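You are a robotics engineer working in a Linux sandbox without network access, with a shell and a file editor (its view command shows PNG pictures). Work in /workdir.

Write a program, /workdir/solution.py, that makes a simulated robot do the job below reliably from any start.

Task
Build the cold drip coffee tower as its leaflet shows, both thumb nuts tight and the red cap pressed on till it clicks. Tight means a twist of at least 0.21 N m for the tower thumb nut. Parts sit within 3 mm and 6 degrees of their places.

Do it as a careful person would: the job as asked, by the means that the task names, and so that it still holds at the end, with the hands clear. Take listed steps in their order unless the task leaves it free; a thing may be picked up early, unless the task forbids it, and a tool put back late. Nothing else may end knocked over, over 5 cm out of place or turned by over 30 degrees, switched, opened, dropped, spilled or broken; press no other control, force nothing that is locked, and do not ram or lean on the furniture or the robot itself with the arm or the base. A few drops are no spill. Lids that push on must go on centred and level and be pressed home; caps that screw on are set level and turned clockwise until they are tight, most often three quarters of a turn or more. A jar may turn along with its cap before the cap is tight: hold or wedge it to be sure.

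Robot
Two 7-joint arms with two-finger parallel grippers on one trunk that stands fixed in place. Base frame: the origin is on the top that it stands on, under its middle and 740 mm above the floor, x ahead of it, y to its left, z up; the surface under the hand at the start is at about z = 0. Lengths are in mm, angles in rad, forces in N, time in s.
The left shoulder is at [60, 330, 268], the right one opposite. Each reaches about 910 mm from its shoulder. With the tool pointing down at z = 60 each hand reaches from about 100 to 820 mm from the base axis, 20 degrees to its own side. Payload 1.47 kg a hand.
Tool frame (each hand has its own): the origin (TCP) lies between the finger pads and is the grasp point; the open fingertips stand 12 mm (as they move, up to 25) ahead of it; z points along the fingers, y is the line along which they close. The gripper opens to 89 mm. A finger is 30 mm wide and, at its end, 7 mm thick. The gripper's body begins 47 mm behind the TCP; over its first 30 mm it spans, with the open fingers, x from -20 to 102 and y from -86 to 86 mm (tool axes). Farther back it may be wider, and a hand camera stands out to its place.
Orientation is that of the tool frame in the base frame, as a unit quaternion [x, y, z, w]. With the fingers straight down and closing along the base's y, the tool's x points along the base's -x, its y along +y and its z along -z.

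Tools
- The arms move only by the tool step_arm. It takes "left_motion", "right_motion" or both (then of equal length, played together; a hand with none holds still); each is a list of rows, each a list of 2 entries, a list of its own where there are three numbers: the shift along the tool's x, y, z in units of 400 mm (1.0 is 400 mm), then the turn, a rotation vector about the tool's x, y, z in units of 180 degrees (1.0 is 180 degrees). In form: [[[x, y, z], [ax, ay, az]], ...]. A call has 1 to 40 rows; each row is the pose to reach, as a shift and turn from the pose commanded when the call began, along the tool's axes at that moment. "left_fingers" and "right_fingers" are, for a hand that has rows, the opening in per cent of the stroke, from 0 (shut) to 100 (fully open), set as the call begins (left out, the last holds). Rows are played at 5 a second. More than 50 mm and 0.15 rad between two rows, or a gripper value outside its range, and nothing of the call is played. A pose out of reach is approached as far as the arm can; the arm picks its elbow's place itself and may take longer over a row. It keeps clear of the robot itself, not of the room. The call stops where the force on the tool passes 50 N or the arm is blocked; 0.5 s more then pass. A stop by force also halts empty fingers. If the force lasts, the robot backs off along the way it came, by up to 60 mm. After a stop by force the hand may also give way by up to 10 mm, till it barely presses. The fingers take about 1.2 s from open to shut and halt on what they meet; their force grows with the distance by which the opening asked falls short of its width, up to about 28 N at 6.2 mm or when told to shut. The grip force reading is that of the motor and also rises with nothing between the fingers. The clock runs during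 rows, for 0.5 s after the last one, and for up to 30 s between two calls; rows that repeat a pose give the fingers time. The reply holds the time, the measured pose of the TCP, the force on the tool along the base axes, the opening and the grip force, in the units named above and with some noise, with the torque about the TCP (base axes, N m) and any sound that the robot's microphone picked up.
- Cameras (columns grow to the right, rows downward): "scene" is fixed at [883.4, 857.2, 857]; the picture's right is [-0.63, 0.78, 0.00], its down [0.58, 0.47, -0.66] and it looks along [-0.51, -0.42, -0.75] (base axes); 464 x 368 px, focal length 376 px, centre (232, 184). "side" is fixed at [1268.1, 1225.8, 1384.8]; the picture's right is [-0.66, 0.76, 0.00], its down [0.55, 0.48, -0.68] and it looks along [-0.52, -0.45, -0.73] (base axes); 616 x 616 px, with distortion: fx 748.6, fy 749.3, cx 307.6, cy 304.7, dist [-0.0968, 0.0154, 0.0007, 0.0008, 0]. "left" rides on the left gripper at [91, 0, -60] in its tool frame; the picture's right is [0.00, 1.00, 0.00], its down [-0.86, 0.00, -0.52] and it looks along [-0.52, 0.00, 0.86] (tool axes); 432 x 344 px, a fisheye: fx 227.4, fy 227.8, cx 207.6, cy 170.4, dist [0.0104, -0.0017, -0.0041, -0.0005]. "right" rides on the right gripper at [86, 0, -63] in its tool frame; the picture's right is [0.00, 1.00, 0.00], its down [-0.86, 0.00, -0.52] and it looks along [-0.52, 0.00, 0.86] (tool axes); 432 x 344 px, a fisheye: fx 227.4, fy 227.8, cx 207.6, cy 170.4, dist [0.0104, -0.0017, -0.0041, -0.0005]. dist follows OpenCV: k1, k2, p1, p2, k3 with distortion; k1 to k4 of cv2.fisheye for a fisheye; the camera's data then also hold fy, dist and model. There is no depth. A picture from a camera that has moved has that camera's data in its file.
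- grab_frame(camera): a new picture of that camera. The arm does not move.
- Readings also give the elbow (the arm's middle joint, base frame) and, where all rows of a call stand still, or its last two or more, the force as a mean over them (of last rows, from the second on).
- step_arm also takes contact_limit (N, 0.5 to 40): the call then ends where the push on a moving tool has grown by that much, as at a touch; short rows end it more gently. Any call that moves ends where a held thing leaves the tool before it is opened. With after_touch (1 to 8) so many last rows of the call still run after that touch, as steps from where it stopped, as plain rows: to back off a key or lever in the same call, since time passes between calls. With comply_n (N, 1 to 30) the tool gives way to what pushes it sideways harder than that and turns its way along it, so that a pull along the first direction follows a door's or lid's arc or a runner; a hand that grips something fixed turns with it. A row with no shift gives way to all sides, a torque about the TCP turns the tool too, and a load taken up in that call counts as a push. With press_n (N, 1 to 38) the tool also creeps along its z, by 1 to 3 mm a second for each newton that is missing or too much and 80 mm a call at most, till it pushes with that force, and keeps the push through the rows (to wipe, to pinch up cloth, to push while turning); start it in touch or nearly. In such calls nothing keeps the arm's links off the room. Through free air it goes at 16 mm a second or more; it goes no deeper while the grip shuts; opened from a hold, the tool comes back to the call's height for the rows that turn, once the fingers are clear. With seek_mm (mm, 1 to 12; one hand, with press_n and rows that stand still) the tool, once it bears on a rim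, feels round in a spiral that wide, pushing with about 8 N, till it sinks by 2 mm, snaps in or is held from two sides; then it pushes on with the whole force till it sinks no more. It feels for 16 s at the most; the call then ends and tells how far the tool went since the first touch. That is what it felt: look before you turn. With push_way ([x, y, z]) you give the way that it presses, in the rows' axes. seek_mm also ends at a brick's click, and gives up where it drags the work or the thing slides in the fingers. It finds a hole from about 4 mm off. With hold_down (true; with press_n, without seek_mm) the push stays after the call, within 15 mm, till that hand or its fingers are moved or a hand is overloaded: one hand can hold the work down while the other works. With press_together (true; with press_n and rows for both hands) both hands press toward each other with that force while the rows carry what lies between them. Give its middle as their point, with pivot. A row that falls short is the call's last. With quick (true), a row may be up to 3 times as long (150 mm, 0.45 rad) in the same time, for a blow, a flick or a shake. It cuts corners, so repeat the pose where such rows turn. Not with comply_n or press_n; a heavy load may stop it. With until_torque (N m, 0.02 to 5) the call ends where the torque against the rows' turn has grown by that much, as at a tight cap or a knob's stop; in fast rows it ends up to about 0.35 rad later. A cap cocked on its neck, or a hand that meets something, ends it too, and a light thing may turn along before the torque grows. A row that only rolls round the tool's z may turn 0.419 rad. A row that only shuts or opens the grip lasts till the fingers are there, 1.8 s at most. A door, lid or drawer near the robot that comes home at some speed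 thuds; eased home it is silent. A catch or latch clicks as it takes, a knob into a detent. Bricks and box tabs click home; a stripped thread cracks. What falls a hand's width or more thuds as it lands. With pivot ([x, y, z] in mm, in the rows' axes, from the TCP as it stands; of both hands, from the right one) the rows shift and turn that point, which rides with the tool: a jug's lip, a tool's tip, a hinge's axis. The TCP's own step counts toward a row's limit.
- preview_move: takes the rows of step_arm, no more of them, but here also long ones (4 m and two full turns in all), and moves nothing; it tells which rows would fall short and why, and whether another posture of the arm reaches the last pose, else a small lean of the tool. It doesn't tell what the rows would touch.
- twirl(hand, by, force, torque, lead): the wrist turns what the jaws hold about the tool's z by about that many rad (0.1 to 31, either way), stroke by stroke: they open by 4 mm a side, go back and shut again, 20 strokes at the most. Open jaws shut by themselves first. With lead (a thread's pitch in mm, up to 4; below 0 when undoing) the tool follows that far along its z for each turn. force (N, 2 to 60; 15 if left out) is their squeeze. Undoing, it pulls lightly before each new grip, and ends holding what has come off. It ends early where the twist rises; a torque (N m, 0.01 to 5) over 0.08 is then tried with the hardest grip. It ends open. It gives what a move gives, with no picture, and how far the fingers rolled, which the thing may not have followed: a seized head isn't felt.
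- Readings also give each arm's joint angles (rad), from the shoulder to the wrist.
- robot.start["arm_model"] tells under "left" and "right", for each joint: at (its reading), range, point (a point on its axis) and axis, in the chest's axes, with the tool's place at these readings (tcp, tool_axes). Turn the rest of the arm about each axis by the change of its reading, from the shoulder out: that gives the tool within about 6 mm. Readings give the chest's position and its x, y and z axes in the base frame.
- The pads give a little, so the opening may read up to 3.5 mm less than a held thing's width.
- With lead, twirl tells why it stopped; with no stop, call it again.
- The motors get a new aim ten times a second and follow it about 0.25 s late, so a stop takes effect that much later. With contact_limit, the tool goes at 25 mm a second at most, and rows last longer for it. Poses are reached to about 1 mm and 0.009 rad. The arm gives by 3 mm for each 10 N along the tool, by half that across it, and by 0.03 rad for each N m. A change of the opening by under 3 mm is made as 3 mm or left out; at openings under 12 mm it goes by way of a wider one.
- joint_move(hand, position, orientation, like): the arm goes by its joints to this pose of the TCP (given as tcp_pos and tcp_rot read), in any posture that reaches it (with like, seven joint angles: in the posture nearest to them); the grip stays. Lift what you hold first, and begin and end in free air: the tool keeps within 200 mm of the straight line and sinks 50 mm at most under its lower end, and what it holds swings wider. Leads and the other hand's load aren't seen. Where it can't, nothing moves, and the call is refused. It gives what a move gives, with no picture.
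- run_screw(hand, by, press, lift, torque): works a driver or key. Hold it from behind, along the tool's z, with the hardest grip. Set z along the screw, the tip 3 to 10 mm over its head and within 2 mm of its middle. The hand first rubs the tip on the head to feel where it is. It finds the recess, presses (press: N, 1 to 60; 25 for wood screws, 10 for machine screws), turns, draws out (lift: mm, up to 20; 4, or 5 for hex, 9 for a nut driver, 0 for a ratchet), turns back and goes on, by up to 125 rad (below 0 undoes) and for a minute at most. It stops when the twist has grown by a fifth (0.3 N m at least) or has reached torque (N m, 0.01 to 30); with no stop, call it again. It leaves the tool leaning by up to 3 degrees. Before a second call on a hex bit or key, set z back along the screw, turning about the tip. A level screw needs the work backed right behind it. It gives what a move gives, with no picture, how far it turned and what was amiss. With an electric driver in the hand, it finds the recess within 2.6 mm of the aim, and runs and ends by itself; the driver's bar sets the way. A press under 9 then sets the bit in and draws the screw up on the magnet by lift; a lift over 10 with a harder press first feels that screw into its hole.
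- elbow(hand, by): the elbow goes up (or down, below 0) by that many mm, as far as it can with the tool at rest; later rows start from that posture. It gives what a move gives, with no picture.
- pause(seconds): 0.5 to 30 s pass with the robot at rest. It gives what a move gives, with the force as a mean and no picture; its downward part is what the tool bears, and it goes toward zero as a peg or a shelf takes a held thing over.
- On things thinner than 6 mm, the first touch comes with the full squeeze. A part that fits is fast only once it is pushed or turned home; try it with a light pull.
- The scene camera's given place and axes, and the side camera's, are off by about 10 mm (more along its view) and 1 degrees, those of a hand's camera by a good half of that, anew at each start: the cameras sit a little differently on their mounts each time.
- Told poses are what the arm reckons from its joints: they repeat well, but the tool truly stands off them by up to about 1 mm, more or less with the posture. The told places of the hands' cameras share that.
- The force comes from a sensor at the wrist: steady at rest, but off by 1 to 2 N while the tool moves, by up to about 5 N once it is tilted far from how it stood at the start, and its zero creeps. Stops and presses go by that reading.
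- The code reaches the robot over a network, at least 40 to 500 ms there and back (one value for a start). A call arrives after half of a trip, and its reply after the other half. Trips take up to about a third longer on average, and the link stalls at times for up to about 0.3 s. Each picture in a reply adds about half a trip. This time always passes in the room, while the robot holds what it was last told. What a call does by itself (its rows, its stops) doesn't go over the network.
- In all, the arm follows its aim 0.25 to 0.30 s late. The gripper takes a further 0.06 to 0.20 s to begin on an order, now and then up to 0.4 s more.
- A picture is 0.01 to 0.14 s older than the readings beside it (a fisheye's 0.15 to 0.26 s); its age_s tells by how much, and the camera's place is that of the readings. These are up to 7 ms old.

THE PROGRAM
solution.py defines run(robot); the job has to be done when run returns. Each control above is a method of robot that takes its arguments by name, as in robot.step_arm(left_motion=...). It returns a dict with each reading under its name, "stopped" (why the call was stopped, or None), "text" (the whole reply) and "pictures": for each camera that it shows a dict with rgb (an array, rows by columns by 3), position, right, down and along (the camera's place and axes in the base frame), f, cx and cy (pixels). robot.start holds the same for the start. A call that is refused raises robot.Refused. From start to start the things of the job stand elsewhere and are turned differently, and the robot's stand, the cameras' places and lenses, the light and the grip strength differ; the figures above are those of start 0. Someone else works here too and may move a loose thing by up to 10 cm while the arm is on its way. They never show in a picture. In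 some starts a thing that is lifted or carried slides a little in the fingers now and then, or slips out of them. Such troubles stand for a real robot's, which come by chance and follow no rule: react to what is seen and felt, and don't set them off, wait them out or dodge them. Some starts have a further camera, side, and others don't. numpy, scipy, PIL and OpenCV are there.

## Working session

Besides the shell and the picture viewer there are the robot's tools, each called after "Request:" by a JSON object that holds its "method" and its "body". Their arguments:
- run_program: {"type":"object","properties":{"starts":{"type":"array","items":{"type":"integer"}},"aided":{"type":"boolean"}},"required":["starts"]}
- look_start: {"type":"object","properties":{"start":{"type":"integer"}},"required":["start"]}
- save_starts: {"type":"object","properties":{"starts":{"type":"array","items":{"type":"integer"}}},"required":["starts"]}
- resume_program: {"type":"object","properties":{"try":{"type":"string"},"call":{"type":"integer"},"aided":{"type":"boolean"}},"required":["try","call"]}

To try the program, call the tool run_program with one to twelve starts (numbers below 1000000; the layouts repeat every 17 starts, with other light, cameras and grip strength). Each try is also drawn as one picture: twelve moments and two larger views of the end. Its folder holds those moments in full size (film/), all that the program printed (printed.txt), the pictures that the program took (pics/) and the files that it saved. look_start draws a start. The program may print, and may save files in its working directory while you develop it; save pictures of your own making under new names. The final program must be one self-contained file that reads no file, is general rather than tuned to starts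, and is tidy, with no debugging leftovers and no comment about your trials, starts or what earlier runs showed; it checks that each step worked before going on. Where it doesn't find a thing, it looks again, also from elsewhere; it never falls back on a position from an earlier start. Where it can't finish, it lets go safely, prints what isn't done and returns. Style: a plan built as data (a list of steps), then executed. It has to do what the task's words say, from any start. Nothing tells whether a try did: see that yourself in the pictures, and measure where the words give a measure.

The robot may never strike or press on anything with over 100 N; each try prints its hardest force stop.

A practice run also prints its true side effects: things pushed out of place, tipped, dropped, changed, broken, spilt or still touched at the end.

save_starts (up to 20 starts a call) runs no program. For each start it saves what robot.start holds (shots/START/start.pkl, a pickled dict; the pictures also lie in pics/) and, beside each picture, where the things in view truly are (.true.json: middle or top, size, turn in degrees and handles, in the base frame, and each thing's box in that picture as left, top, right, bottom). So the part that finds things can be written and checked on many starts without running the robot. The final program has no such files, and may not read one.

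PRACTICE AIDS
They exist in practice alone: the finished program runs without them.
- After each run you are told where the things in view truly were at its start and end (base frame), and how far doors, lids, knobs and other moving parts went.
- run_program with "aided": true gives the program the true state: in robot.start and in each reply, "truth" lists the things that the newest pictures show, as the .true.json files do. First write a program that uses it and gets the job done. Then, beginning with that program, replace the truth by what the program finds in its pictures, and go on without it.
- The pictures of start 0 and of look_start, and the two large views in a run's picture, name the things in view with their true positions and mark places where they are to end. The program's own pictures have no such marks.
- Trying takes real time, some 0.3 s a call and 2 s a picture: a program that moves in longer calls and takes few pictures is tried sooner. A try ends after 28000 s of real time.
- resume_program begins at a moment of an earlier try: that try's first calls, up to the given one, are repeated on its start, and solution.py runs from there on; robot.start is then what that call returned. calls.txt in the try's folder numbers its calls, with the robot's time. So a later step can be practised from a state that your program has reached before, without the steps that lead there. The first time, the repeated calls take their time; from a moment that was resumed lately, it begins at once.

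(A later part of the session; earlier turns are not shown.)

```bash
cd /workdir/dev/src && cat 30_see.py 35_find.py
```

```text
# ---------------------------------------------------------------- pictures and edge fitting

@dataclass(eq=False)
class Thing:
    kind: str
    pose: Pose

    @property
    def shape(self):
        return SHAPES[self.kind]


@dataclass(eq=False)
class Mount:
    """How a camera sits on its hand, as told and as found, and the colour that it gives the table top."""
    told: Pose
    pose: Pose
    paint: np.ndarray = None


def told_pose(picture):
    axes = np.stack([picture[key] for key in ("right", "down", "along")], 1)
    return Pose(np.array(picture["position"], float), Rotation.from_matrix(axes).as_matrix())


class View:
    """A picture; pose is that of the hand that carries the camera, and opening that of its fingers."""

    def __init__(self, picture, mount, pose=ORIGIN, opening=None):
        self.mount, self.pose, self.opening = mount, pose, opening
        self.lens = {key: value for key, value in picture.items() if key != "rgb"}
        self.rgb = np.asarray(picture["rgb"], np.float32)
        self.size = np.array(self.rgb.shape[1::-1])
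        mix = np.array([[0.33, 1.1, 0.7], [0.45, -1.1, 0.7], [0.22, 0.0, -1.4]], np.float32)
        self.tones = cv2.GaussianBlur(self.rgb @ mix / np.percentile(self.rgb, 70), (0, 0), 0.6)

    @property
    def camera(self):
        return self.pose @ self.mount.pose

    def project(self, points):
        x, y, z = np.moveaxis(self.camera.inv()(points), -1, 0)
        lens, k = self.lens, self.lens.get("dist", np.zeros(5))
        if lens.get("model") == "fisheye":
            r = np.hypot(x, y) + 1e-9
            theta = np.arctan2(r, z)
            scale = theta * np.polyval([*k[3::-1], 1], theta ** 2) / r
            u, v = x * scale, y * scale
            wild = theta > 1.06
        else:
            x, y = x / np.maximum(z, 1), y / np.maximum(z, 1)
            r2 = x ** 2 + y ** 2
            scale = np.polyval([k[4], k[1], k[0], 1], r2)
            u = x * scale + 2 * k[2] * x * y + k[3] * (r2 + 2 * x ** 2)
            v = y * scale + 2 * k[3] * x * y + k[2] * (r2 + 2 * y ** 2)
            wild = r2 > 2.5
        return np.stack([lens["f"] * u + lens["cx"] + 1e4 * wild, lens.get("fy", lens["f"]) * v + lens["cy"]], -1)

    def inside(self, pixels, border=2):
        return ((pixels >= border) & (pixels <= self.size - 1 - border)).all(-1)

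    def hidden(self, points, things):
        eye = self.camera.p
        solids = [(thing.shape, thing.pose) for thing in things]
        if self.opening is not None:
            solids.append((hand_shape(self.opening), self.pose))
        hidden = np.zeros(len(points), bool)
        for shape, pose in solids:
            back = pose.inv()
            hidden |= blocked(shape, back(points), back(eye))
        return hidden


def sample(image, pixels, smooth=cv2.INTER_LINEAR):
    flat = pixels.reshape(-1, 2).astype(np.float32)
    padded = np.resize(flat, (len(flat) // 1024 + 1, 1024, 2))
    values = cv2.remap(image, padded, None, smooth, borderMode=cv2.BORDER_REPLICATE)
    return values.reshape(-1, *image.shape[2:])[:len(flat)].reshape(*pixels.shape[:-1], *image.shape[2:])


@dataclass
class Edges:
    """The visible edge points of one thing in one view, and where the picture shows them."""
    view: View
    thing: Thing
    points: np.ndarray
    normals: np.ndarray
    numbers: np.ndarray
    sorts: np.ndarray
    found: np.ndarray = None
    weights: np.ndarray = None

    def pixels(self, shift=0.0):
        return self.view.project(self.thing.pose(self.points) + shift)

    def contrast(self, pixels):
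        def tones(across):
            return sample(self.view.tones, pixels + across * self.normals)

        step = np.linalg.norm(tones(0.7) - tones(-0.7), axis=-1)
        if not (self.sorts == BAND).any():
            return step
        ridge = 2 * tones(0)[..., 0] - tones(1.5)[..., 0] - tones(-1.5)[..., 0]
        return np.where(self.sorts == BAND, np.maximum(ridge, 0), step)

    def search(self, span):
        """Finds, across each edge point, the nearest clear step in the picture."""
        pixels, offsets = self.pixels(), np.arange(-span - 0.5, span + 0.6, 0.5)
        steps = self.contrast(pixels + offsets[:, None, None] * self.normals)
        before, middle, after = steps[:-2], steps[1:-1], steps[2:]
        merit = middle * ((middle > before) & (middle >= after)) / (1 + (offsets[1:-1, None] / (0.6 * span)) ** 2)
        best, each = merit.argmax(0), np.arange(len(pixels))
        before, middle, after = before[best, each], middle[best, each], after[best, each]
        offset = offsets[1:-1][best] + 0.25 * (after - before) / np.maximum(2 * middle - before - after, 1e-6)
        self.found = pixels + np.clip(offset, -span, span)[:, None] * self.normals
        self.weights = (merit[best, each] > 0) * middle ** 2 / (middle ** 2 + 0.08 ** 2) * np.where(self.sorts, 1, 0.5)
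        return self

    def misses(self, shift=0.0):
        return ((self.pixels(shift) - self.found) * self.normals).sum(-1)


def edges_of(view, thing, others=(), every=2.0):
    eye = thing.pose.inv()(view.camera.p)
    points, along, numbers, sorts = edge_points(thing.shape, eye, every * np.linalg.norm(eye) / view.lens["f"])
    placed = thing.pose(points)
    pixels = view.project(placed)
    run = view.project(thing.pose(points + 0.5 * along)) - pixels
    keep = view.inside(pixels, 4)
    keep[keep] = ~view.hidden(placed[keep], [thing, *(other for other in others if other is not thing)])
    return Edges(view, thing, points[keep], unit(run[keep, ::-1] * [1, -1]), numbers[keep], sorts[keep])


def nudged(pose, step):
    """A pose shifted along, and turned about, its own axes."""
    return pose @ Pose(np.asarray(step[:3], float), turn(step[3:]))


def adjust(edges, spreads, homes, cut):
    """One robust least-squares step. spreads: how far the pose of each thing, mount or view may stray from home."""
    slots = {key: np.arange(6 * k, 6 * k + 6) for k, key in enumerate(spreads)}
    prior = 1 / np.maximum(np.concatenate(list(spreads.values())), 1e-6) ** 2
    strays = [homes[key].inv() @ key.pose for key in spreads]
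    normal, pull = np.diag(prior), prior * np.concatenate([np.r_[s.p, turn_of(s.R)] for s in strays])
    for e in edges:
        miss, placed = e.misses(), e.thing.pose(e.points)
        slope = (e.misses(0.05 * np.eye(3)[:, None]) - miss).T / 0.05
        movers = [(key, frame, sign) for key, frame, sign in
                  ((e.thing, e.thing.pose, 1), (e.view.mount, e.view.camera, -1), (e.view, e.view.pose, -1)) if key in slots]
        jacobian = np.hstack([sign * np.hstack([slope @ frame.R, np.cross(placed - frame.p, slope) @ frame.R])
                              for _, frame, sign in movers])
        slot = np.concatenate([slots[key] for key, _, _ in movers])
        weight = e.weights * np.maximum(1 - (miss / cut) ** 2, 0) ** 2 / 1.5 ** 2
        normal[np.ix_(slot, slot)] += jacobian.T @ (weight[:, None] * jacobian)
        pull[slot] += jacobian.T @ (weight * miss)
    step = -np.linalg.solve(normal, pull)
    for key, slot in slots.items():
        key.pose = nudged(key.pose, step[slot])
    return normal


def fit(pairs, spreads, others=(), spans=(4, 2.5, 1.5, 1.5), homes=None):
    """Moves things (and camera mounts) until their edges lie on those of the pictures; pairs are (view, thing)."""
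    homes = {key: key.pose for key in spreads} | (homes or {})
    for span in spans:
        edges = [e.search(span) for e in (edges_of(view, thing, others) for view, thing in pairs) if len(e.points) > 5]
        for cut in (1.5 * span, span, 0.8 * span):
            adjust(edges, spreads, homes, cut)
    return edges


def agreement(edges):
    """The share of a fitted thing's edges that the pictures bear out."""
    borne = [e.weights * np.exp(-(e.misses() / 0.8) ** 2) for e in edges]
    return sum(b.sum() for b in borne) / (sum(np.where(e.sorts, 1, 0.5).sum() for e in edges) + 5)


def finger_edges(views, blur=0.01):
    """The edges of the open fingers, on a picture made of the lightest background that the views have."""
    rgb = cv2.GaussianBlur(np.max([view.rgb for view in views if view.opening > WIDEST - 1], 0), (0, 0), blur)
    view = View(views[0].lens | {"rgb": rgb}, views[0].mount)
    points, along, numbers, _ = edge_points(FINGER_EDGES, view.camera.p, 0.5)
    run = view.project(points + 0.5 * along) - view.project(points)
    return Edges(view, Thing("fingers", ORIGIN), points, unit(run[:, ::-1] * [1, -1]), numbers, np.full(len(points), OUTLINE))


def standing(thing, stray):
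    """How far a thing that stands on the table may stray from its pose in a fit."""
    return np.array([stray, stray, 0.3, 0, 0, stray / 100 * (thing.kind in ("base", "shelf"))])


MOUNT_SPREAD = np.array([6, 6, 12, 0.012, 0.012, 0.012])


def place_camera(views):
    """Finds roughly how a camera sits on its hand, from where it shows the open fingers."""
    mount = views[0].mount
    edges = finger_edges(views, 2.5)
    across, along = np.arange(-16.0, 17, 2), np.arange(-36.0, 37, 2)
    shifts = np.array(list(itertools.product(across, across, along))) @ mount.pose.R.T
    merit = [edges.contrast(edges.pixels(-some[:, None])).sum(1) for some in np.array_split(shifts, 12)]
    mount.pose = mount.pose.shifted(shifts[np.concatenate(merit).argmax()])
    for span in (5, 3):
        edges = [finger_edges(views).search(span)]
        for cut in (1.5 * span, span, 0.8 * span):
            adjust(edges, {mount: MOUNT_SPREAD * [1, 1, 1, 0.2, 0.2, 0.2]}, {mount: mount.told}, cut)


def calibrate(views, things, spans=(4, 2.5, 1.5, 1.5)):
    """Refines a camera's mount and the things' places together, from the open fingers and from several sides."""
    mount = views[0].mount
    spreads = {thing: standing(thing, 30) for thing in things} | {view: np.repeat([0.4, 0.0012], 3) for view in views}
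    homes = {key: key.pose for key in spreads} | {mount: mount.told}
    for span in spans:
        edges = [edges_of(view, thing, things) for view in views for thing in things
                 if np.linalg.norm(thing.pose.p - view.camera.p) < 750]
        edges = [e.search(span) for e in edges + [finger_edges(views)] if len(e.points) > 10]
        for cut in (1.5 * span, span, 0.8 * span):
            adjust(edges, spreads | {mount: MOUNT_SPREAD}, homes, cut)


# ---------------------------------------------------------------- finding things on the table

# Lightness, warmth and greenness (logarithms, against the table top nearby): their means and their spreads.
WOOD = [((-0.75, 0.72, -0.065), (0.17, 0.14, 0.03))]
BRASS = [((-0.35, 0.72, 0.13), (0.22, 0.1, 0.025))]
COLOURS = {
    "table": [((-0.02, 0, 0), (0.09, 0.022, 0.01))],
    "leaflet": [((0.1, 0.33, 0), (0.2, 0.06, 0.02))],
    "base": WOOD,
    "shelf": WOOD,
    "carafe": [((-0.7, 0.85, -0.06), (0.15, 0.3, 0.05)), ((-0.77, 1.22, 0.16), (0.1, 0.12, 0.05))],
    "cup": [((-0.05, 0.23, -0.01), (0.33, 0.04, 0.012))],
    "sieve": [((-0.05, 0.17, -0.02), (0.12, 0.03, 0.01))],
    "spreader": [((-1.0, 0.16, -0.02), (0.15, 0.09, 0.015))],
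    "sleeve": BRASS,
    "nut": BRASS,
    "jar": [((-0.23, 0.03, 0.05), (0.16, 0.06, 0.015))],
    "valve": BRASS,
    "lid": [((-0.15, 0.82, 0.06), (0.08, 0.06, 0.02))],
    "cap": [((-0.58, 0.96, -0.38), (0.18, 0.2, 0.06))],
}
ANY_COLOUR = 0.25


def log_colours(rgb):
    r, g, b = np.moveaxis(np.log(cv2.GaussianBlur(rgb, (0, 0), 0.7) + 12), 2, 0)
    return np.stack([(r + g + b) / 3, r - b, g - (r + b) / 2], 2)


def off_hue(colours, paint):
    return np.hypot(colours[..., 1] - paint[1], 2 * (colours[..., 2] - paint[2]))


def table_paint(views):
    """The table top's colour in one camera's pictures: that of the bluest large and light patch."""
    colours = np.vstack([log_colours(view.rgb)[::3, ::3].reshape(-1, 3) for view in views])
    colours = colours[colours[:, 0] > np.percentile(colours[:, 0], 90) - 0.6]
    paint = np.median(colours[colours[:, 1] < np.percentile(colours[:, 1], 6)], 0)
    for _ in range(6):
        paint = colours[off_hue(colours, paint) < 0.05].mean(0)
    return paint


def against_table(view):
    """A picture's colours less that of the table top nearby, which takes out light, shade and colour cast."""
    colours, paint = log_colours(view.rgb), view.mount.paint
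    alike = (off_hue(colours, paint) < 0.07) & (colours[..., 0] > paint[0] - 0.8)
    alike = cv2.erode(alike.astype(np.float32), np.ones((3, 3)))[..., None]
    sums = cv2.GaussianBlur(np.dstack([colours * alike, alike]), (0, 0), 20)
    return (colours - (sums[..., :3] + 0.01 * paint) / (sums[..., 3:] + 0.01)).astype(np.float32)


def likelihood(colours, kind):
    total = 0
    for mean, spread in COLOURS[kind]:
        covariance = np.diag(np.square(spread)) + 0.28 ** 2 * np.outer(mean, mean)
        whiten = np.linalg.cholesky(np.linalg.inv(2 * covariance)).T
        off = cv2.transform(colours, np.column_stack([whiten, -whiten @ mean]))
        total += np.exp(-cv2.transform(off ** 2, np.ones((1, 3)))) / np.float32(np.linalg.det(2 * np.pi * covariance) ** 0.5)
    return total


@functools.cache
def pieces(kind):
    """Sets of points whose convex hulls make up a shape."""
    ring = np.array([heading(a) for a in np.arange(13) * np.pi / 6])
    found = [np.array(list(itertools.product(*zip(*box)))) for box in SHAPES[kind].boxes]
    for x, z0, z1, bore, radius in SHAPES[kind].tubes:
        rings = np.array([[x, 0, z] + r * ring for z in (z0, z1) for r in (bore, radius)])
        found += [rings[:, k:k + 2].reshape(-1, 3) for k in range(12)] if kind == "shelf" and not x else [np.vstack(rings[1::2])]
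    return found


class Chart:
    """Pictures laid onto a square of the table's plane, and what they tell of the things there."""

    def __init__(self, views, centre, reach, cell):
        steps = np.arange(-reach, reach, cell)
        self.views, self.cell = views, cell
        self.ground = np.stack([*np.meshgrid(centre[0] + steps, centre[1] + steps), np.zeros((len(steps),) * 2)], 2)
        self.weights, self.colours = [], []
        for view in views:
            pixels, eye = view.project(self.ground), view.camera.p
            seen = view.inside(pixels)
            seen[seen] = ~view.hidden(self.ground[seen], [])
            self.colours.append(cv2.remap(against_table(view), np.float32(pixels), None, cv2.INTER_LINEAR))
            self.weights.append(np.float32(seen * eye[2] * (cell * view.lens["f"]) ** 2
                                           / np.linalg.norm(self.ground - eye, axis=2) ** 3))
        self.table = [likelihood(colours, "table") for colours in self.colours]
        self.bare = np.any([(weight > 0.003 * cell ** 2) & (table > 4 * ANY_COLOUR)
                            for weight, table in zip(self.weights, self.table)], 0)

    def layers(self, kind):
        """For each picture and cell, in pixels: the evidence for a kind less that for the table, that for it, and all."""
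        owns = [likelihood(colours, kind) for colours in self.colours]
        return [cv2.merge([(own - table) * weight / (own + table + ANY_COLOUR), own * weight / (own + table + ANY_COLOUR), weight])
                for own, table, weight in zip(owns, self.table, self.weights)]

    def index(self, point):
        """Column and row of the cell at a point."""
        return np.round((point[..., :2] - self.ground[0, 0, :2]) / self.cell).astype(int)

    def shadow(self, view, thing, border):
        """The cells that a thing hides in a picture, as a mask, and the mask's first column and row."""
        eye, parts = view.camera.p, pieces(thing.kind)
        corners = thing.pose(np.vstack(parts))
        cast = eye + (corners - eye) * (eye[2] / np.maximum(eye[2] - corners[:, 2:], 0.3 * eye[2]))
        low = self.index(cast.min(0)) - border
        size = self.index(cast.max(0)) + border + 1 - low
        fine = np.zeros(3 * size[::-1], np.uint8)
        cast = np.int32(3 * ((cast[:, :2] - self.ground[0, 0, :2]) / self.cell - low) + 1.5)
        for points in np.split(cast, np.cumsum([len(part) for part in parts])[:-1]):
            cv2.fillConvexPoly(fine, cv2.convexHull(points), 255)
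        return cv2.resize(fine, tuple(size), interpolation=cv2.INTER_AREA) / np.float32(255), low

    def explain(self, thing):
        """Takes what a known thing hides out of further searches."""
        for view, weight in zip(self.views, self.weights):
            mask, low = self.shadow(view, thing, 2)
            weight *= 1 - window(cv2.dilate(mask, np.ones((3, 3))), -low, weight.shape)

    def match(self, thing, layers, span):
        """Slides a thing's outline over the pictures; gives its best score (1 at most) and its pose there."""
        slide, rim = round(span / self.cell), max(3, round(10 / self.cell))
        sums = np.zeros((4, 2 * slide + 1, 2 * slide + 1), np.float32)
        for view, layer in zip(self.views, layers):
            if window(layer, self.index(thing.pose.p) - slide, sums.shape[1:])[..., 2].any():
                mask, low = self.shadow(view, thing, rim + 1)
                ring = cv2.dilate(mask, np.ones((2 * rim + 1,) * 2)) - cv2.dilate(mask, np.ones((3, 3)))
                gain, own, weight = cv2.split(window(layer, low - slide, np.add(mask.shape, 2 * slide)))
                sums += [cv2.matchTemplate(*pair, cv2.TM_CCORR)
                         for pair in ((gain, mask), (weight, mask), (own, ring), (weight, ring))]
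        gain, area, spill, around = sums
        score = gain / np.maximum(area + 15, 0.6 * area.max()) - spill / (around + 1)
        best = np.unravel_index(score.argmax(), score.shape)
        return score[best], thing.pose.shifted(self.cell * np.array([best[1] - slide, best[0] - slide, 0]))

    def search(self, kind, stances, allowed, count):
        """The likeliest places of a kind among the allowed cells: (score, thing). stances: its poses at the origin."""
        layers = self.layers(kind)
        size = np.ptp(stances[0](np.vstack(pieces(kind))), axis=0)[:2].mean()
        _, own, weight = cv2.split(sum(layers))
        own = own / (weight + 0.002 * self.cell ** 2) * allowed * cv2.dilate(np.float32(~self.bare), np.ones((3, 3)))
        near, far = (cv2.GaussianBlur(own, (0, 0), share * size / self.cell) for share in (0.25, 0.7))
        heat, span = near - far, 15 + 0.4 * size
        found = []
        while len(found) < count and heat.max() > 0.02:
            seed = self.ground[np.unravel_index(heat.argmax(), heat.shape)]
            score, pose = max((self.match(Thing(kind, stance.shifted(seed)), layers, span) for stance in stances),
                              key=lambda trial: trial[0])
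            for place in (seed, pose.p):
                heat[np.linalg.norm(self.ground - place, axis=2) < 10 + 0.6 * size] = 0
            found.append((score, Thing(kind, pose)))
        return found


def window(image, low, shape):
    """A part of an image from a column and row on, with zeros where it reaches beyond the image."""
    shift = np.float32([[1, 0, -low[0]], [0, 1, -low[1]]])
    return cv2.warpAffine(image, shift, (int(shape[1]), int(shape[0])), flags=cv2.INTER_NEAREST)


def turned(period, count):
    return [upright(0, 0, 0, period * k / count) for k in range(count)]
```

```bash
cd /workdir/dev/src && cat 40_space.py 50_arm.py 55_bench.py
```

```text
# ---------------------------------------------------------------- free space and paths

FAR = 60.0
LINK_MARGIN = 18.0
OWN_MARGIN = 30.0
TRAVEL_MARGIN = 18.0
JOINT_COST = np.array([1.0, 1.2, 0.8, 0.8, 0.6, 0.6, 0.25])


def block(x, y, z0, z1, radius=0.0, half=(0.0, 0.0), yaw=0.0, skin=0.0, bore=0.0):
    """An upright box with rounded corners: a cylinder if it has no sides, a ball if it is all skin."""
    return [x, y, np.cos(yaw), np.sin(yaw), *half, radius, z0, z1, skin, radius - bore if bore else 1e4]


def ball_blocks(balls, extra=0.0):
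    return [block(x, y, z, z, skin=r + extra) for x, y, z, r in balls]


def thing_balls(thing):
    """Balls that cover a part, in its own axes."""
    balls = []
    for x, z0, z1, _, radius in thing.shape.tubes:
        layers = int(np.ceil((z1 - z0) / 12))
        half = (z1 - z0) / layers / 2
        for z in z0 + half * (2 * np.arange(layers) + 1):
            if radius < 16:
                balls.append((x, 0, z, np.hypot(radius, half)))
            else:
                balls += [(*([x, 0, z] + (radius - 7) * heading(a)), 10) for a in np.arange(10) * np.pi / 5]
    return np.array(balls + [(*np.mean(box, 0), 14) for box in thing.shape.boxes])


def laden_balls(opening, part, hold):
    """Balls of a hand and of the part that it holds, in tool axes."""
    held = thing_balls(part)
    return np.vstack([hand_balls(opening), np.column_stack([hold(held[:, :3]), held[:, 3]])])


def thing_blocks(thing):
    pose = thing.pose
    if pose.tilt > 0.1:
        balls = thing_balls(thing)
        return ball_blocks(np.column_stack([pose(balls[:, :3]), balls[:, 3]]))
    z = pose.p[2]
    blocks = [block(*pose([x, 0, 0])[:2], z + z0, z + z1, radius, bore=bore)
              for x, z0, z1, bore, radius in thing.shape.tubes]
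    return blocks + [block(*pose(np.add(low, high) / 2)[:2], z + low[2], z + high[2], 0, np.subtract(high, low)[:2] / 2,
                           pose.yaw) for low, high in thing.shape.boxes]


def distances(points, blocks):
    x, y, cos, sin, half_u, half_v, radius, z0, z1, skin, wall = blocks.T
    dx, dy, z = points[..., :1] - x, points[..., 1:2] - y, points[..., 2:3]
    u, v = np.abs(dx * cos + dy * sin) - half_u, np.abs(dy * cos - dx * sin) - half_v
    side = np.hypot(np.maximum(u, 0), np.maximum(v, 0)) + np.minimum(np.maximum(u, v), 0) - radius
    side, height = np.maximum(side, -side - wall), np.maximum(z - z1, z0 - z)
    return np.hypot(np.maximum(side, 0), np.maximum(height, 0)) + np.minimum(np.maximum(side, height), 0) - skin


def gaps(balls, blocks):
    """For each set of balls, its least distance from the blocks (FAR at most)."""
    balls, blocks = np.asarray(balls, np.float32), np.asarray(blocks, np.float32).reshape(-1, 11)
    middle = balls[..., :3].mean(-2, keepdims=True)
    extent = (np.linalg.norm(balls[..., :3] - middle, axis=-1) + balls[..., 3]).max(-1)
    near = (distances(middle, blocks)[:, 0] < extent[:, None] + FAR).any(0)
    return (distances(balls, blocks[near]) - balls[..., 3:]).min((-2, -1), initial=FAR)


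def hand_gaps(poses, balls, blocks):
    return gaps([np.column_stack([pose(balls[:, :3]), balls[:, 3]]) for pose in poses], blocks)


class Space:
    """The joint angles at which one arm is clear of the blocks and of itself; close: the hand may touch the blocks."""

    def __init__(self, chain, hand, blocks, close=False):
        bare, load = np.split(hand, [len(hand_balls(0))])
        self.bulk = np.vstack([bare[bare[:, 3] > 6], load - [0, 0, 0, OWN_MARGIN - 12]])
        self.chain, self.hand, self.close = chain, self.bulk if close else np.vstack([self.bulk, hand]), close
        x, y, z = chain.shoulder
        self.blocks = np.array(blocks)
        self.column = np.array([block(x, y, 0, 25, 66), block(x, y, 25, z, 52)])

    def spare(self, q):
        """By how many mm each posture is clear beyond the margins."""
        links, hand = self.chain.balls(np.atleast_2d(q), self.hand)
        inner, outer = links[:, :10], np.concatenate([links[:, -4:], hand[:, :len(self.bulk)]], 1)
        apart = np.linalg.norm(inner[:, :, None, :3] - outer[:, None, :, :3], axis=-1)
        own = np.minimum((apart - inner[:, :, None, 3] - outer[:, None, :, 3]).min((1, 2)), gaps(outer, self.column))
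        spare = np.minimum(gaps(links[:, 2:], self.blocks) - LINK_MARGIN, own - OWN_MARGIN)
        return spare if self.close else np.minimum(spare, gaps(hand[:, len(self.bulk):], self.blocks) - TRAVEL_MARGIN)

    def admits(self, q):
        return (self.spare(q) > -5) & (self.chain.slack(q) > 0)

    def track(self, q, poses):
        """The postures along a run of tool poses, as far as the arm can follow it and stays clear."""
        postures = self.chain.follow(q, poses)
        return postures[np.cumprod(self.admits(postures)) > 0] if len(postures) else postures

    def swivel(self, a, b, pose):
        """Small steps from one posture to another with the tool at rest, or None."""
        count = int(np.abs(b - a) @ JOINT_COST / 0.35) + 1
        way = [a]
        for left in range(count, 0, -1):
            way += list(self.track(way[-1] + (b - way[-1]) / left, [pose]))
        steps = np.abs(np.diff(way, axis=0)) @ JOINT_COST
        return way if len(way) > count and steps.max() < 0.6 else None

    def passes(self, a, b, floor=0.0):
        count = int(np.abs(b - a) @ [600, 600, 400, 500, 300, 300, 110] / 22) + 4
        q = np.linspace(a, b, count)
        return all(self.spare(q[k::4]).min() >= floor for k in (2, 0, 1, 3))

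    def path(self, start, goal, tries=500):
        """Waypoints from start to goal: two trees are grown until they meet, then corners are cut."""
        floor = min(self.spare([start, goal]).min() - 1, 0)
        if self.passes(start, goal, floor):
            return [start, goal]
        dice = np.random.default_rng(0)
        trees = [[start]], [[goal]]
        for attempt in range(tries):
            near, far = trees[attempt % 2], trees[1 - attempt % 2]
            aim = start + dice.random() * (goal - start) + dice.normal(size=7) * dice.uniform(0.2, 1.0)
            stem = min(near, key=lambda way: np.abs(way[-1] - aim) @ JOINT_COST)
            step = aim - stem[-1]
            node = stem[-1] + step * min(1, dice.uniform(0.2, 1.2) / np.linalg.norm(step))
            if self.chain.slack(node) < 0 or self.spare(node)[0] < 0 or not self.passes(stem[-1], node, floor):
                continue
            near.append(stem + [node])
            other = min(far, key=lambda way: np.abs(way[-1] - node) @ JOINT_COST)
            if self.passes(node, other[-1], floor):
                way = near[-1] + other[::-1]
                return self.shortened(way[::-1] if attempt % 2 else way, floor)
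        return None

    def shortened(self, way, floor):
        for _ in range(3):
            k = 1
            while k < len(way) - 1:
                before, after = way[k - 1], way[k + 1]
                if self.passes(before, after, floor):
                    del way[k]
                    continue
                nearer = (2 * way[k] + before + after) / 4
                if self.spare(nearer)[0] > 0 and self.passes(before, nearer, floor) and self.passes(nearer, after, floor):
                    way[k] = nearer
                k += 1
        return way


# ---------------------------------------------------------------- the arms

class Link:
    """The robot's controls and its latest readings."""

    def __init__(self, robot):
        self.robot, self.reading = robot, robot.start

    def call(self, control, **arguments):
        try:
            reply = getattr(self.robot, control)(**arguments)
        except self.robot.Refused as refusal:
            raise Trouble(f"{control} was refused: {refusal}") from refusal
        if "left_tcp_pos" in reply:
            self.reading = reply
        return reply


class Arm:
    """One arm. aim: the tool's commanded pose. load: the part that it holds. hold: that part's pose in tool axes."""

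    def __init__(self, link, side):
        start = link.robot.start
        self.link, self.side = link, side
        self.mount = Mount(*[self.tool.inv() @ told_pose(start["pictures"][side])] * 2)
        self.chain = Chain(start["arm_model"][side], Pose(np.array(start["chest position"], float)))
        self.aim, self.rest, self.before = self.tool, self.q, self.q
        self.load, self.hold, self.width = None, None, 0.0
        self.views, self.still = [], True
        self.shunned = []

    def read(self, name):
        return np.array(self.link.reading[f"{self.side}_{name}"], float)

    @property
    def q(self):
        return self.read("joint angles")

    @property
    def tool(self):
        return Pose(self.read("tcp_pos"), Rotation.from_quat(self.read("tcp_rot")).as_matrix())

    @property
    def opening(self):
        return float(self.read("opening"))

    @property
    def holding(self):
        return self.opening > 0.6 * self.width

    def grip(self, part):
        """Notes that the fingers have shut on a part."""
        self.load, self.hold, self.width = part, self.tool.inv() @ part.pose, self.opening

    def reach(self, point):
        return np.linalg.norm((point - self.chain.shoulder)[..., :2], axis=-1)

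    def bearing(self, point):
        return angle_about(UP, heading(0), point - self.chain.shoulder)

    def shuns(self, postures):
        """Which of the postures are like one in which a move has failed."""
        return np.any([np.zeros(len(postures))] + [self.chain.apart(postures, bad) < 50 for bad in self.shunned], 0)

    def hand(self):
        """Balls of the hand and of what it holds, in tool axes."""
        return laden_balls(self.opening, self.load, self.hold) if self.load else hand_balls(self.opening)

    def order(self, control, aim, **arguments):
        """Gives a control that takes the tool to a new aim; tells why it stopped short, or None."""
        self.before = self.q
        stopped = self.link.call(control, **arguments)["stopped"]
        self.aim = self.tool if stopped or np.linalg.norm(self.tool.p - aim.p) > 3 else aim
        self.still = False
        if self.load:
            self.load.pose = self.tool @ self.hold
            if stopped and "left the tool" in stopped:
                self.width = np.inf
            if not self.holding:
                raise Slip(f"the {self.load.kind} slipped out of the fingers")
        return stopped

    def glide_through(self, poses, opening=None, **options):
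        """Moves the tool through poses, five a second; tells why it stopped short, or None."""
        start, shift = self.aim, poses[-1].p - self.aim.p
        ways = [start.inv() @ pose for pose in poses]
        options[f"{self.side}_motion"] = [[list(way.p / 400), list(turn_of(way.R) / np.pi)] for way in ways]
        if opening is not None:
            options[f"{self.side}_fingers"] = float(np.clip(100 * opening / WIDEST, 0, 100))
        stopped = self.order("step_arm", poses[-1], **options)
        if stopped and "row's line" in stopped:
            self.aim = start.toward(poses[-1], (self.tool.p - start.p) @ shift / max(shift @ shift, 1e-6))
        return stopped

    def glide(self, goal, step=30.0, rest=0, **options):
        """Moves the tool along a straight line and rests there for some rows."""
        step = max(step, np.linalg.norm(goal.p - self.aim.p) / (38 - rest))
        stopped = self.glide_through(stepped([self.aim, goal], step) + [goal] * rest, **options)
        self.still = rest > 0 and not stopped
        return stopped

    def expect(self, goal, stopped):
        if stopped or np.linalg.norm(self.tool.p - goal.p) > 6:
            self.shunned.append(self.q)
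            if "blocked" in (stopped or ""):
                back = self.before - self.q
                self.take_posture(self.q + back * 0.2 / max(np.abs(back).max(), 0.2))
            raise Trouble(f"the {self.side} hand did not get where it was sent ({stopped or 'out of reach'})")

    def move(self, goal, **options):
        """A glide that is to meet nothing."""
        self.expect(goal, self.glide(goal, **options))

    def tour(self, poses):
        """Goes through poses, which are to meet nothing."""
        for first in range(0, len(poses), 22):
            rows = poses[first:first + 22]
            self.expect(rows[-1], self.glide_through(rows))

    def fingers(self, opening):
        self.glide(self.aim, opening=opening, rest=2 + int(abs(opening - self.opening) / 14))

    def take_posture(self, q):
        pose = self.chain.pose(q)
        return self.order("joint_move", pose, hand=self.side, position=list(pose.p), like=list(q),
                          orientation=list(Rotation.from_matrix(pose.R).as_quat()))

    def swing(self, way):
        """Follows waypoints of joint angles, in legs short enough to keep to the straight line between them."""
        for a, b in zip(way, way[1:]):
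            legs = int(np.abs(b - a) @ JOINT_COST / 1.2) + 1
            for q in np.linspace(a, b, legs + 1)[1:]:
                stopped = self.take_posture(q)
                self.expect(self.chain.pose(q), stopped or ("its elbow strayed" if self.chain.apart(self.q, q) > 30 else None))

    def look(self):
        """A picture, once the hand has been still for long enough."""
        if not self.still:
            self.link.call("pause", seconds=0.5)
            self.still = True
        picture = self.link.call("grab_frame", camera=self.side)["pictures"][self.side]
        return View(picture, self.mount, self.tool, self.opening)


# ---------------------------------------------------------------- the bench: where things are and how a hand gets there

LOOSE_TOP = 92.0
WALL_TRIM = 35.0
CARRY_STEP = 16.0
TRUNK = [block(0, 0, 0, 60, 55), block(-35, 0, 60, 135, 10, (70, 45))] + [
    block(22 - 0.245 * z, 0, z, z, skin=32) for z in range(140, 1000, 30)]
UNSEEN_ROOM = [block(1280, 0, 0, 280, half=(1000, 3000)), block(-1190, 0, 0, 2000, half=(1000, 3000))]


def level(height):
    return [block(0, 0, -100, height, half=(3000, 3000))]


def headroom(poses, hand, blocks):
    """How far a hand has to rise from each pose to be free to travel over blocks that stand on the table."""
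    rises = np.full(len(poses), 315.0)
    for less in (160, 80, 40, 20, 10, 5):
        free = hand_gaps([pose.raised(dz - less) for pose, dz in zip(poses, rises)], hand, blocks) > TRAVEL_MARGIN + 2
        rises -= less * free
    return rises


def awkwardness(swivels):
    """A posture is easiest with the wrist in the arm's plane, and nearly as easy with the wrist turned right over."""
    return np.minimum(0.5 * np.abs(swivels), 0.3 + 0.5 * (np.pi - np.abs(swivels)))


@dataclass(frozen=True)
class Approach:
    """A way straight down to the goal of this number, from one posture to another."""
    cost: float
    number: int
    top: np.ndarray
    bottom: np.ndarray


class Bench:
    """What stands on the table, and the two arms, of which one works while the other rests."""

    def __init__(self, robot):
        self.link = Link(robot)
        self.arms = [Arm(self.link, side) for side in HANDS]
        self.top, self.room = None, UNSEEN_ROOM
        self.loose, self.tower, self.furniture = [], [], []
        self.missing = BOLD_PARTS + FINE_PARTS

    @property
    def things(self):
        return self.tower + self.loose + self.furniture

    @property
    def base(self):
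        return self.tower[0]

    def other(self, arm):
        return self.arms[arm is self.arms[0]]

    def handiest(self, point):
        """The arms, the one for which a point is neither near nor far first."""
        return sorted(self.arms, key=lambda arm: abs(arm.reach(point) - 420))

    def floor_space(self, points):
        """How far points of the table top are from its edges and from the robot's feet."""
        feet = [TRUNK[0]] + [block(*arm.chain.shoulder[:2], 0, 25, 66) for arm in self.arms]
        tall = np.array([self.top, *feet]) + 1e4 * (np.eye(11)[8] - np.eye(11)[7])
        room = distances(points, tall)
        return np.minimum(-room[..., 0], room[..., 1:].min(-1))

    def clutter(self, without=()):
        return [each for thing in self.things if thing not in without for each in thing_blocks(thing)]

    def blocks(self, arm, without=()):
        """All that an arm is to keep clear of, but for the table."""
        other = self.other(arm)
        x, y, z = other.chain.shoulder
        links, hand = other.chain.balls(other.rest[None], hand_balls(WIDEST))
        blocks = TRUNK + self.room + [block(x, y, 0, z, 64)] + self.clutter([arm.load, *without])
        return blocks + ball_blocks(links[0], 15) + ball_blocks(hand[0][hand[0, :, 3] > 6], 25)

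    def air(self, arm, hand):
        """The space in which an arm travels fast: over the height of the loose parts, wherever these may be."""
        return Space(arm.chain, hand, self.blocks(arm) + level(LOOSE_TOP))

    def rise(self, arm):
        dz, = headroom([arm.aim], arm.hand(), self.clutter([arm.load]) + level(LOOSE_TOP))
        if dz:
            arm.glide(arm.aim.raised(dz), step=CARRY_STEP if arm.load else 30)

    def make_way(self, arm):
        """Takes the other arm to its place of rest."""
        other = self.other(arm)
        if other.chain.apart(other.q, other.rest) > 20:
            self.swing(other, other.rest)

    def travel(self, arm, q):
        self.make_way(arm)
        self.swing(arm, q)

    def swing(self, arm, q):
        self.rise(arm)
        way = self.air(arm, arm.hand()).path(arm.q, q)
        try:
            if way is None:
                raise Trouble(f"there is no free path for the {arm.side} arm")
            arm.swing(way)
        except Trouble:
            arm.shunned.append(q)
            raise

    def posture(self, arm, pose):
        """The easiest free posture for a pose in free air, or None."""
        postures, swivels = arm.chain.solve(pose)
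        if not len(postures):
            return None
        free = self.air(arm, arm.hand()).spare(postures) > 3
        costs = 2 * awkwardness(swivels) + 0.3 * np.abs(postures - arm.q) @ JOINT_COST + 0.1 / (arm.chain.slack(postures) + 0.1)
        return postures[free][costs[free].argmin()] if free.any() else None

    def park(self, arm):
        """Picks the arm's place of rest, as far out to its own side as there is room, and takes it there."""
        outward = np.sign(arm.chain.shoulder[1])
        for bearing in outward * np.arange(1.0, -0.1, -0.2):
            spot = arm.chain.shoulder + 380 * heading(bearing) + 200 * UP
            q = self.posture(arm, Pose(spot, fingers_down(bearing)))
            if q is not None:
                self.swing(arm, q)
                break
        arm.rest = arm.q

    def approaches(self, arm, goals, bare, laden, without=(), roll=0.0):
        """Ways to come straight down from free air to one of the goals (tool poses), the best first.

        bare: the hand's balls near the goal. laden: those with the part that it carries. roll: the turn that the
        wrist must have room for either way.
        """
        chain, blocks, air = arm.chain, self.blocks(arm, without), self.air(arm, laden)
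        numbers = [k for k, gap in enumerate(hand_gaps(goals, bare, level(0))) if gap > 1 and len(chain.solve(goals[k].raised(30))[0])]
        if not numbers:
            return []
        options = []
        for number, dz in zip(numbers, headroom([goals[k] for k in numbers], laden, self.clutter([arm.load]) + level(LOOSE_TOP))):
            gap = hand_gaps([goals[number].raised(z) for z in np.arange(0, dz + 12, 12)], bare, blocks).min()
            tops, swivels = chain.solve(goals[number].raised(dz))
            if gap > 2 and len(tops):
                options += [(q, number, dz, 8 / gap + awkwardness(swivel))
                            for q, swivel, spare in zip(tops, swivels, air.spare(tops)) if spare > -4]
        if not options:
            return []
        tops, numbers, rises, costs = (np.array(column) for column in zip(*options))
        places, axes = (np.array([getattr(goals[k], name) for k in numbers]) for name in "pR")
        near, q, fine, checked = Space(chain, bare, blocks, close=True), tops, ~arm.shuns(tops), [tops]
        for share in np.linspace(1, 0, 7)[1:]:
            q, there = chain.pursue(q, places + np.outer(share * (rises + 4) - 4, UP), axes)
            fine &= there & ~arm.shuns(q)
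            checked.append(q)
        checked = checked[::3] + [q + angle * np.eye(7)[6] for angle in (-roll, roll) if roll]
        spare, slack = (np.min([measure(each) for each in checked], 0) for measure in (near.spare, chain.slack))
        costs += 0.15 / (np.maximum(slack, 0) + 0.06) + 6 / (np.maximum(spare, -4) + 7)
        return [Approach(costs[k], numbers[k], tops[k], q[k]) for k in np.argsort(costs) if fine[k] and spare[k] > -4 and slack[k] > 0.02]

    def lanes(self, arm, first, last, hand, part):
        """Runs of tool poses that carry a part low over the table between two postures, the lowest first."""
        start, end = arm.chain.pose(first), arm.chain.pose(last)
        sweep = wrap(arm.bearing(end.p) - arm.bearing(start.p))
        rolled = sweep + last[6] - first[6]
        twist = rolled + wrap(angle_about(UP, start.R[:, 1], end.R[:, 1]) - rolled)
        untwisted = Pose(end.p, spin(UP, -twist) @ end.R)
        unknown = level(LOOSE_TOP if self.missing else 16)
        shares = np.linspace(0, 1, 8 + int(np.linalg.norm(end.p - start.p) / 25))
        found = []
        for bulge in (0, -70, 70, 150):
            reaches = np.interp(shares, [0, 1], [arm.reach(start.p), arm.reach(end.p)]) + bulge * np.sin(np.pi * shares)
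            poses = [Pose(arm.chain.shoulder * [1, 1, 0] + reach * heading(arm.bearing(start.p) + share * sweep),
                          spin(UP, share * twist) @ start.toward(untwisted, share).R) for share, reach in zip(shares, reaches)]
            heights = headroom([pose.raised(60) for pose in poses], hand, self.clutter([part]) + unknown) + 60
            heights[[0, -1]] = np.maximum(heights[[0, -1]], [start.p[2], end.p[2]])
            heights = np.max([heights, np.r_[heights[1:], 0], np.r_[0, heights[:-1]]], 0)
            heights = np.minimum(np.maximum.accumulate(heights), np.maximum.accumulate(heights[::-1])[::-1])
            brink = np.maximum(80 - self.floor_space(np.array([pose.p for pose in poses])), 0)
            found.append((np.mean(heights + 2 * brink) + 0.1 * abs(bulge), [pose.raised(z) for pose, z in zip(poses, heights)]))
        return [stepped([start, *poses, end], CARRY_STEP) for _, poses in sorted(found, key=lambda lane: lane[0])]

    def haul(self, arm, first, last, drop, hand, part):
        """How to carry a part between two postures: tool poses, postures that swivel the elbow, more poses; or None.

        Any other posture will do for the last one if the tool can go down by drop from there.
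        """
        space = Space(arm.chain, hand, self.blocks(arm, [part]), close=True)
        fixtures, end = self.blocks(arm, self.things), arm.chain.pose(last)
        descent = stepped([end, end.raised(-drop)], 30)
        for poses in self.lanes(arm, first, last, hand, part):
            if hand_gaps(poses, hand, fixtures).min() < 3:
                continue
            out = space.track(first, poses + descent)
            if len(out) == len(poses + descent) and not arm.shuns(out[len(poses):]).any():
                return poses, [], []
            out, back = out[:len(poses)], space.track(last, poses[::-1])[::-1]
            skipped = len(poses) - len(back)
            meetings = sorted(range(skipped, len(out)), key=lambda k: np.abs(out[k] - back[k - skipped]) @ JOINT_COST)
            for k in meetings[:12:4]:
                swivel = space.swivel(out[k], back[k - skipped], poses[k])
                if swivel:
                    return poses[:k + 1], swivel, poses[k + 1:]
        return None
```

```bash
cd /workdir/dev/src && cat 60_scout.py 80_plan.py
```

```text
# ---------------------------------------------------------------- looking for the parts

SURVEY_SPOTS = {"right": (400, -200), "left": (400, 380)}
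SURVEY_HEIGHT = 420.0
FOUND, GONE = 0.38, -0.3


def stances(kind):
    return turned(np.pi, 15) if kind in ("base", "shelf") else [ORIGIN]


class Scout:
    """Finds the table, the leaflet and the parts, and keeps the bench's record of them true."""

    def __init__(self, bench):
        self.bench = bench

    def look_round(self, arm, spot, height, count):
        """Pictures all round from over a spot."""
        bearing = arm.bearing(np.array([*spot, 0]))
        yaws = bearing - np.sign(arm.q[6] + 1e-9) * np.linspace(-np.pi, np.pi, 2 * count + 1)[1::2]
        views = []
        for yaw in yaws:
            q = self.bench.posture(arm, Pose(np.array([*spot, height]), fingers_down(yaw)))
            if q is not None:
                self.bench.travel(arm, q)
                if arm.opening < WIDEST - 1:
                    arm.fingers(WIDEST)
                views.append(arm.look())
        return views

    def survey(self):
        bench = self.bench
        for arm in bench.arms[::-1]:
            arm.views = self.look_round(arm, SURVEY_SPOTS[arm.side], SURVEY_HEIGHT, 4)
            arm.rest = arm.q
            if not arm.views:
                raise Trouble(f"the {arm.side} hand has no room to look round")
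            arm.mount.paint = table_paint(arm.views)
            place_camera(arm.views)
        views = bench.arms[0].views + bench.arms[1].views
        self.find_room(Chart(views, (300, 300), 1000, 8))
        for kinds, cell in ((BOLD_PARTS, 5), (BOLD_PARTS + FINE_PARTS, 3.5)):
            chart = Chart(views, bench.top[:2], 770, cell)
            for thing in bench.things:
                chart.explain(thing)
            self.identify(chart, kinds)
            for arm in bench.arms[::-1]:
                calibrate(arm.views, bench.tower + bench.loose, (5, 3, 2, 1.5))
        for arm in bench.arms[::-1]:
            bench.park(arm)

    def find_room(self, chart):
        """The table top, the wall along its back edge and the leaflet's easel."""
        bench = self.bench
        bare = cv2.morphologyEx(np.uint8(chart.bare), cv2.MORPH_OPEN, np.ones((4, 4)))
        count, labels, stats, _ = cv2.connectedComponentsWithStats(cv2.morphologyEx(bare, cv2.MORPH_CLOSE, np.ones((7, 7))))
        if count < 2:
            raise Trouble("the table top was not seen")
        cells = chart.ground[labels == 1 + stats[1:, cv2.CC_STAT_AREA].argmax()]
        centre, sides, degrees = cv2.minAreaRect(np.float32(cells[:, :2]))
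        along = np.pi / 2 + wrap(np.radians(degrees) - np.pi / 2 * (sides[0] > sides[1]), np.pi)
        table = upright(*centre, 0, along)
        bench.top = block(*centre, 0, 0, half=(max(sides) / 2, min(sides) / 2), yaw=along)
        bench.room = [block(*table([0, min(sides) / 2 + 1000 - WALL_TRIM, 0])[:2], 0, 2000, half=(3000, 1000), yaw=along)]
        easels = [upright(0, 0, 0, along + skew) for skew in np.radians(np.arange(-21, 22, 3))]
        score, leaflet = max(chart.search("leaflet", easels, bench.floor_space(chart.ground) > 0, 3),
                             key=lambda trial: trial[0], default=(0, None))
        if score > 0.25:
            bench.furniture.append(leaflet)

    def identify(self, chart, kinds):
        """Searches a chart for those of these kinds that are missing."""
        bench = self.bench
        allowed = bench.floor_space(chart.ground) > 0
        for kind in kinds:
            if kind not in self.bench.missing:
                continue
            trials = chart.search(kind, stances(kind), allowed, 5 if COLOURS[kind] is BRASS else 2)
            for score, thing in sorted(trials, key=lambda trial: -trial[0]):
                if score > FOUND and score + 0.05 > self.rival_score(chart, thing):
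                    chart.explain(thing)
                    self.bench.missing.remove(kind)
                    (bench.tower if kind == "base" else bench.loose).append(thing)
                    break

    def rival_score(self, chart, thing):
        """How well another missing part of the same colour fits at a thing's place."""
        rivals = {kind for kind in self.bench.missing if kind != thing.kind and COLOURS[kind] is COLOURS[thing.kind] is BRASS}
        return max((chart.match(Thing(kind, upright(*thing.pose.p[:2])), chart.layers(kind), 10)[0] for kind in rivals), default=0)

    def forget(self, part):
        if part in self.bench.loose:
            self.bench.loose.remove(part)
            self.bench.missing.append(part.kind)

    def take_stock(self, views, centre, reach, wanted=None):
        """Drops the loose parts that the pictures show to be gone (or the wanted one, unless it shows); seeks the missing."""
        bench = self.bench
        chart = Chart(views, centre, reach, reach / 100)
        for thing in bench.tower + bench.furniture:
            chart.explain(thing)
        for part in [part for part in bench.loose if np.abs(part.pose.p[:2] - centre[:2]).max() < reach]:
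            score, pose = chart.match(part, chart.layers(part.kind), 8)
            if score < (FOUND if part is wanted else GONE):
                self.forget(part)
            elif part is wanted:
                part.pose = pose
        for part in bench.loose:
            chart.explain(part)
        self.identify(chart, BOLD_PARTS + FINE_PARTS)

    def hunt(self, kind, near=None):
        """Looks for a missing part, first where it was last seen and then all over the table."""
        bench, wanted = self.bench, self.bench.missing.count(kind)
        x, y, cos, sin, length, depth = bench.top[:6]
        spots = [upright(x, y, 0, np.arctan2(sin, cos))([u * length, v * depth, 0])
                 for v in (-0.45, 0.3) for u in (-0.15, 0.25, -0.6, 0.6)]
        if near is not None:
            spots = [near] + sorted(spots, key=lambda spot: np.linalg.norm(spot - near))
        for spot in spots:
            for arm in bench.handiest(spot):
                away = (spot - arm.chain.shoulder) * [1, 1, 0]
                post = arm.chain.shoulder + unit(away) * np.clip(np.linalg.norm(away), 300, 580)
                views = self.look_round(arm, post[:2], 300, 3)
                if views:
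                    self.take_stock(views, spot, 330)
                    break
            if self.bench.missing.count(kind) < wanted:
                return
        raise Lost(f"the {kind} is nowhere to be seen")

    def follow_tower(self, view):
        """Measures the base anew; what is built on it moves along."""
        base, before = self.bench.base, self.bench.base.pose
        edges = fit([(view, base)], {base: np.array([3, 3, 0.5, 0, 0, 0.03])}, self.bench.things, (6, 4, 2.5, 1.5, 1.5),
                    {base: upright(*before.p[:2], 0, before.yaw)})
        for part in self.bench.tower[1:]:
            part.pose = base.pose @ before.inv() @ part.pose
        return agreement(edges)


# ---------------------------------------------------------------- the job

@dataclass(frozen=True)
class Step:
    action: str
    kind: str
    mate: str              # what takes the part
    seat: float            # height of its foot in its place
    ledges: tuple = ()     # heights of its foot at which it may catch on the way there
    x: float = 0.0         # along the base, from its middle

    def __str__(self):
        return f"{self.action} the {self.kind}" + ("" if not self.x else " on one post" if self.x < 0 else " on the other post")


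PLAN = [
    Step("set", "carafe", "base", 20, (24.2,)),
    Step("set", "shelf", "posts", 106, (212,)),
    Step("set", "cup", "shelf", 92, (118,)),
    Step("set", "sieve", "cup", 96, (146,)),
    Step("set", "spreader", "cup", 140, (160, 146)),
    Step("set", "sleeve", "posts", 118, (212,), -POST),
    Step("set", "sleeve", "posts", 118, (212,), POST),
    Step("set", "shelf", "posts", 184, (212,)),
    Step("set", "nut", "posts", 203.5, (212,), -POST),
    Step("tighten", "nut", "posts", 196, x=-POST),
    Step("set", "nut", "posts", 203.5, (212,), POST),
    Step("tighten", "nut", "posts", 196, x=POST),
    Step("set", "jar", "shelf", 178, (196,)),
    Step("set", "valve", "jar", 181, (246, 185)),
    Step("set", "lid", "jar", 239, (269, 261, 246)),
    Step("set", "cap", "valve", 263, (269,)),
    Step("press", "cap", "valve", 259),
]
TRIES = 6
TWIST = 0.3


class Builder:
    """Carries out the steps of the plan."""

    def __init__(self, robot):
        self.bench = Bench(robot)
        self.scout = Scout(self.bench)
        self.hands = Hands(self.bench, self.scout)
        self.last_seen = None

    def carry_out(self, step):
        for _ in range(TRIES):
            try:
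                self.empty_hands()
                return getattr(self, step.action)(step)
            except Lost:
                raise
            except Trouble as trouble:
                print(f"{step}: {trouble}")
        raise Trouble(f"gave up after {TRIES} tries")

    def set(self, step):
        bench, hands = self.bench, self.hands
        if not bench.tower:
            self.scout.hunt("base")
        if not any(part.kind == step.kind for part in bench.loose):
            self.scout.hunt(step.kind, self.last_seen)
        part = min((part for part in bench.loose if part.kind == step.kind),
                   key=lambda part: np.linalg.norm(part.pose.p - bench.base.pose.p))
        self.last_seen = part.pose.p
        errand = hands.fetch(part, hands.place_of(step), step.ledges[0] - step.seat + HOVER)
        place = hands.seat(errand.arm, step, errand.place)
        hands.let_go(errand.arm)
        part.pose = place
        bench.loose.remove(part)
        bench.tower.append(part)
        self.last_seen = None
        self.inspect(errand.arm, part)

    def inspect(self, arm, part, lows=(0,)):
        """Measures a part of the tower, which may lie lower than thought by any of these."""
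        view = arm.look()
        self.scout.follow_tower(view)
        others, trials = [thing for thing in self.bench.things if thing is not part], []
        for low in lows:
            trial = Thing(part.kind, part.pose.raised(-low))
            spread = np.array([1, 1, 1.5, 0, 0, 0.01 * (part.kind == "shelf")])
            trials.append((agreement(fit([(view, trial)], {trial: spread}, others)), trial.pose))
        return max(trials, key=lambda trial: trial[0])

    def built(self, step):
        place = self.hands.place_of(step).p
        return min((part for part in self.bench.tower if part.kind == step.kind), key=lambda part: np.linalg.norm(part.pose.p - place))

    def go_over(self, part, grasp, opening, roll=0.0):
        """Brings the first arm that can get at a part of the tower to just over it."""
        bench, bare = self.bench, hand_balls(opening)
        goals = [pose @ grasp.tool for pose in likenesses(part.kind, part.pose)]
        for arm in bench.handiest(part.pose.p):
            ways = bench.approaches(arm, goals, bare, bare, [part], roll)
            if ways:
                way = min(ways, key=lambda way: way.cost + 0.1 * np.abs(way.top - arm.q) @ JOINT_COST)
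                bench.travel(arm, way.top)
                arm.fingers(opening)
                arm.move(goals[way.number].raised(22), step=20, rest=2)
                return arm
        raise Trouble(f"no arm can get at the {part.kind}")

    def tighten(self, step):
        nut, grasp = self.built(step), grasps("nut")[0]
        arm = self.go_over(nut, grasp, grasp.opening(12), roll=0.8)
        tight = False
        for _ in range(7):
            _, seen = self.inspect(arm, nut, (-3, 0, 3, 6))
            nut.pose = upright(*seen.p[:2], max(seen.p[2], step.seat))
            if tight and nut.pose.p[2] < step.seat + 2.5:
                return
            level = fingers_down(arm.aim.yaw)
            arm.move(Pose(nut.pose(grasp.tool.p + 2.5 * UP), level), step=4, contact_limit=6)
            stopped = arm.order("twirl", arm.aim, hand=arm.side, by=31, force=20, torque=TWIST, lead=1.5)
            tight, arm.aim = "twist" in (stopped or ""), arm.tool
            arm.move(Pose(arm.aim.p + 20 * UP, fingers_down(arm.aim.yaw)), opening=grasp.opening(12), step=8, rest=2)
        raise Trouble("the nut does not get tight")

    def press(self, step):
        cap, top = self.built(step), grasp_at(15.3 * UP, fingers_down(0), 0)
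        arm = self.go_over(cap, top, 0)
        _, seen = self.inspect(arm, cap, (-3, 0, 3))
        goal = Pose(seen(top.tool.p), arm.aim.R)
        arm.move(goal.raised(5), step=10, rest=1)
        arm.glide(goal.raised(-6), step=1, contact_limit=4)
        for force in (10, 20, 30, 38):
            arm.glide(arm.aim, rest=10, press_n=force)
            arm.aim = arm.tool
            if "click" in self.bench.link.reading["text"]:
                break
        arm.move(arm.aim.raised(25), step=10, rest=2)
        self.inspect(arm, cap, (0, 3, 6))

    def empty_hands(self):
        """Sets down what a hand still holds."""
        for arm in self.bench.arms:
            if arm.load and not arm.holding:
                self.scout.forget(arm.load)
                arm.load, self.last_seen = None, arm.tool.p * [1, 1, 0]
            elif arm.load:
                self.hands.put_away(arm)
            elif arm.read("gripper_force") > 10 and arm.opening > 3:
                self.hands.let_go(arm)

    def withdraw(self):
        self.empty_hands()
        for arm in self.bench.arms:
            self.bench.make_way(arm)


def run(robot):
    builder, left = Builder(robot), list(PLAN)
    try:
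        builder.scout.survey()
        while left:
            builder.carry_out(left[0])
            left.pop(0)
        builder.withdraw()
    except Trouble as trouble:
        print(f"Stopped: {trouble}.")
    print("Not done: " + "; ".join(map(str, left)) if left else "The tower is built.")
```

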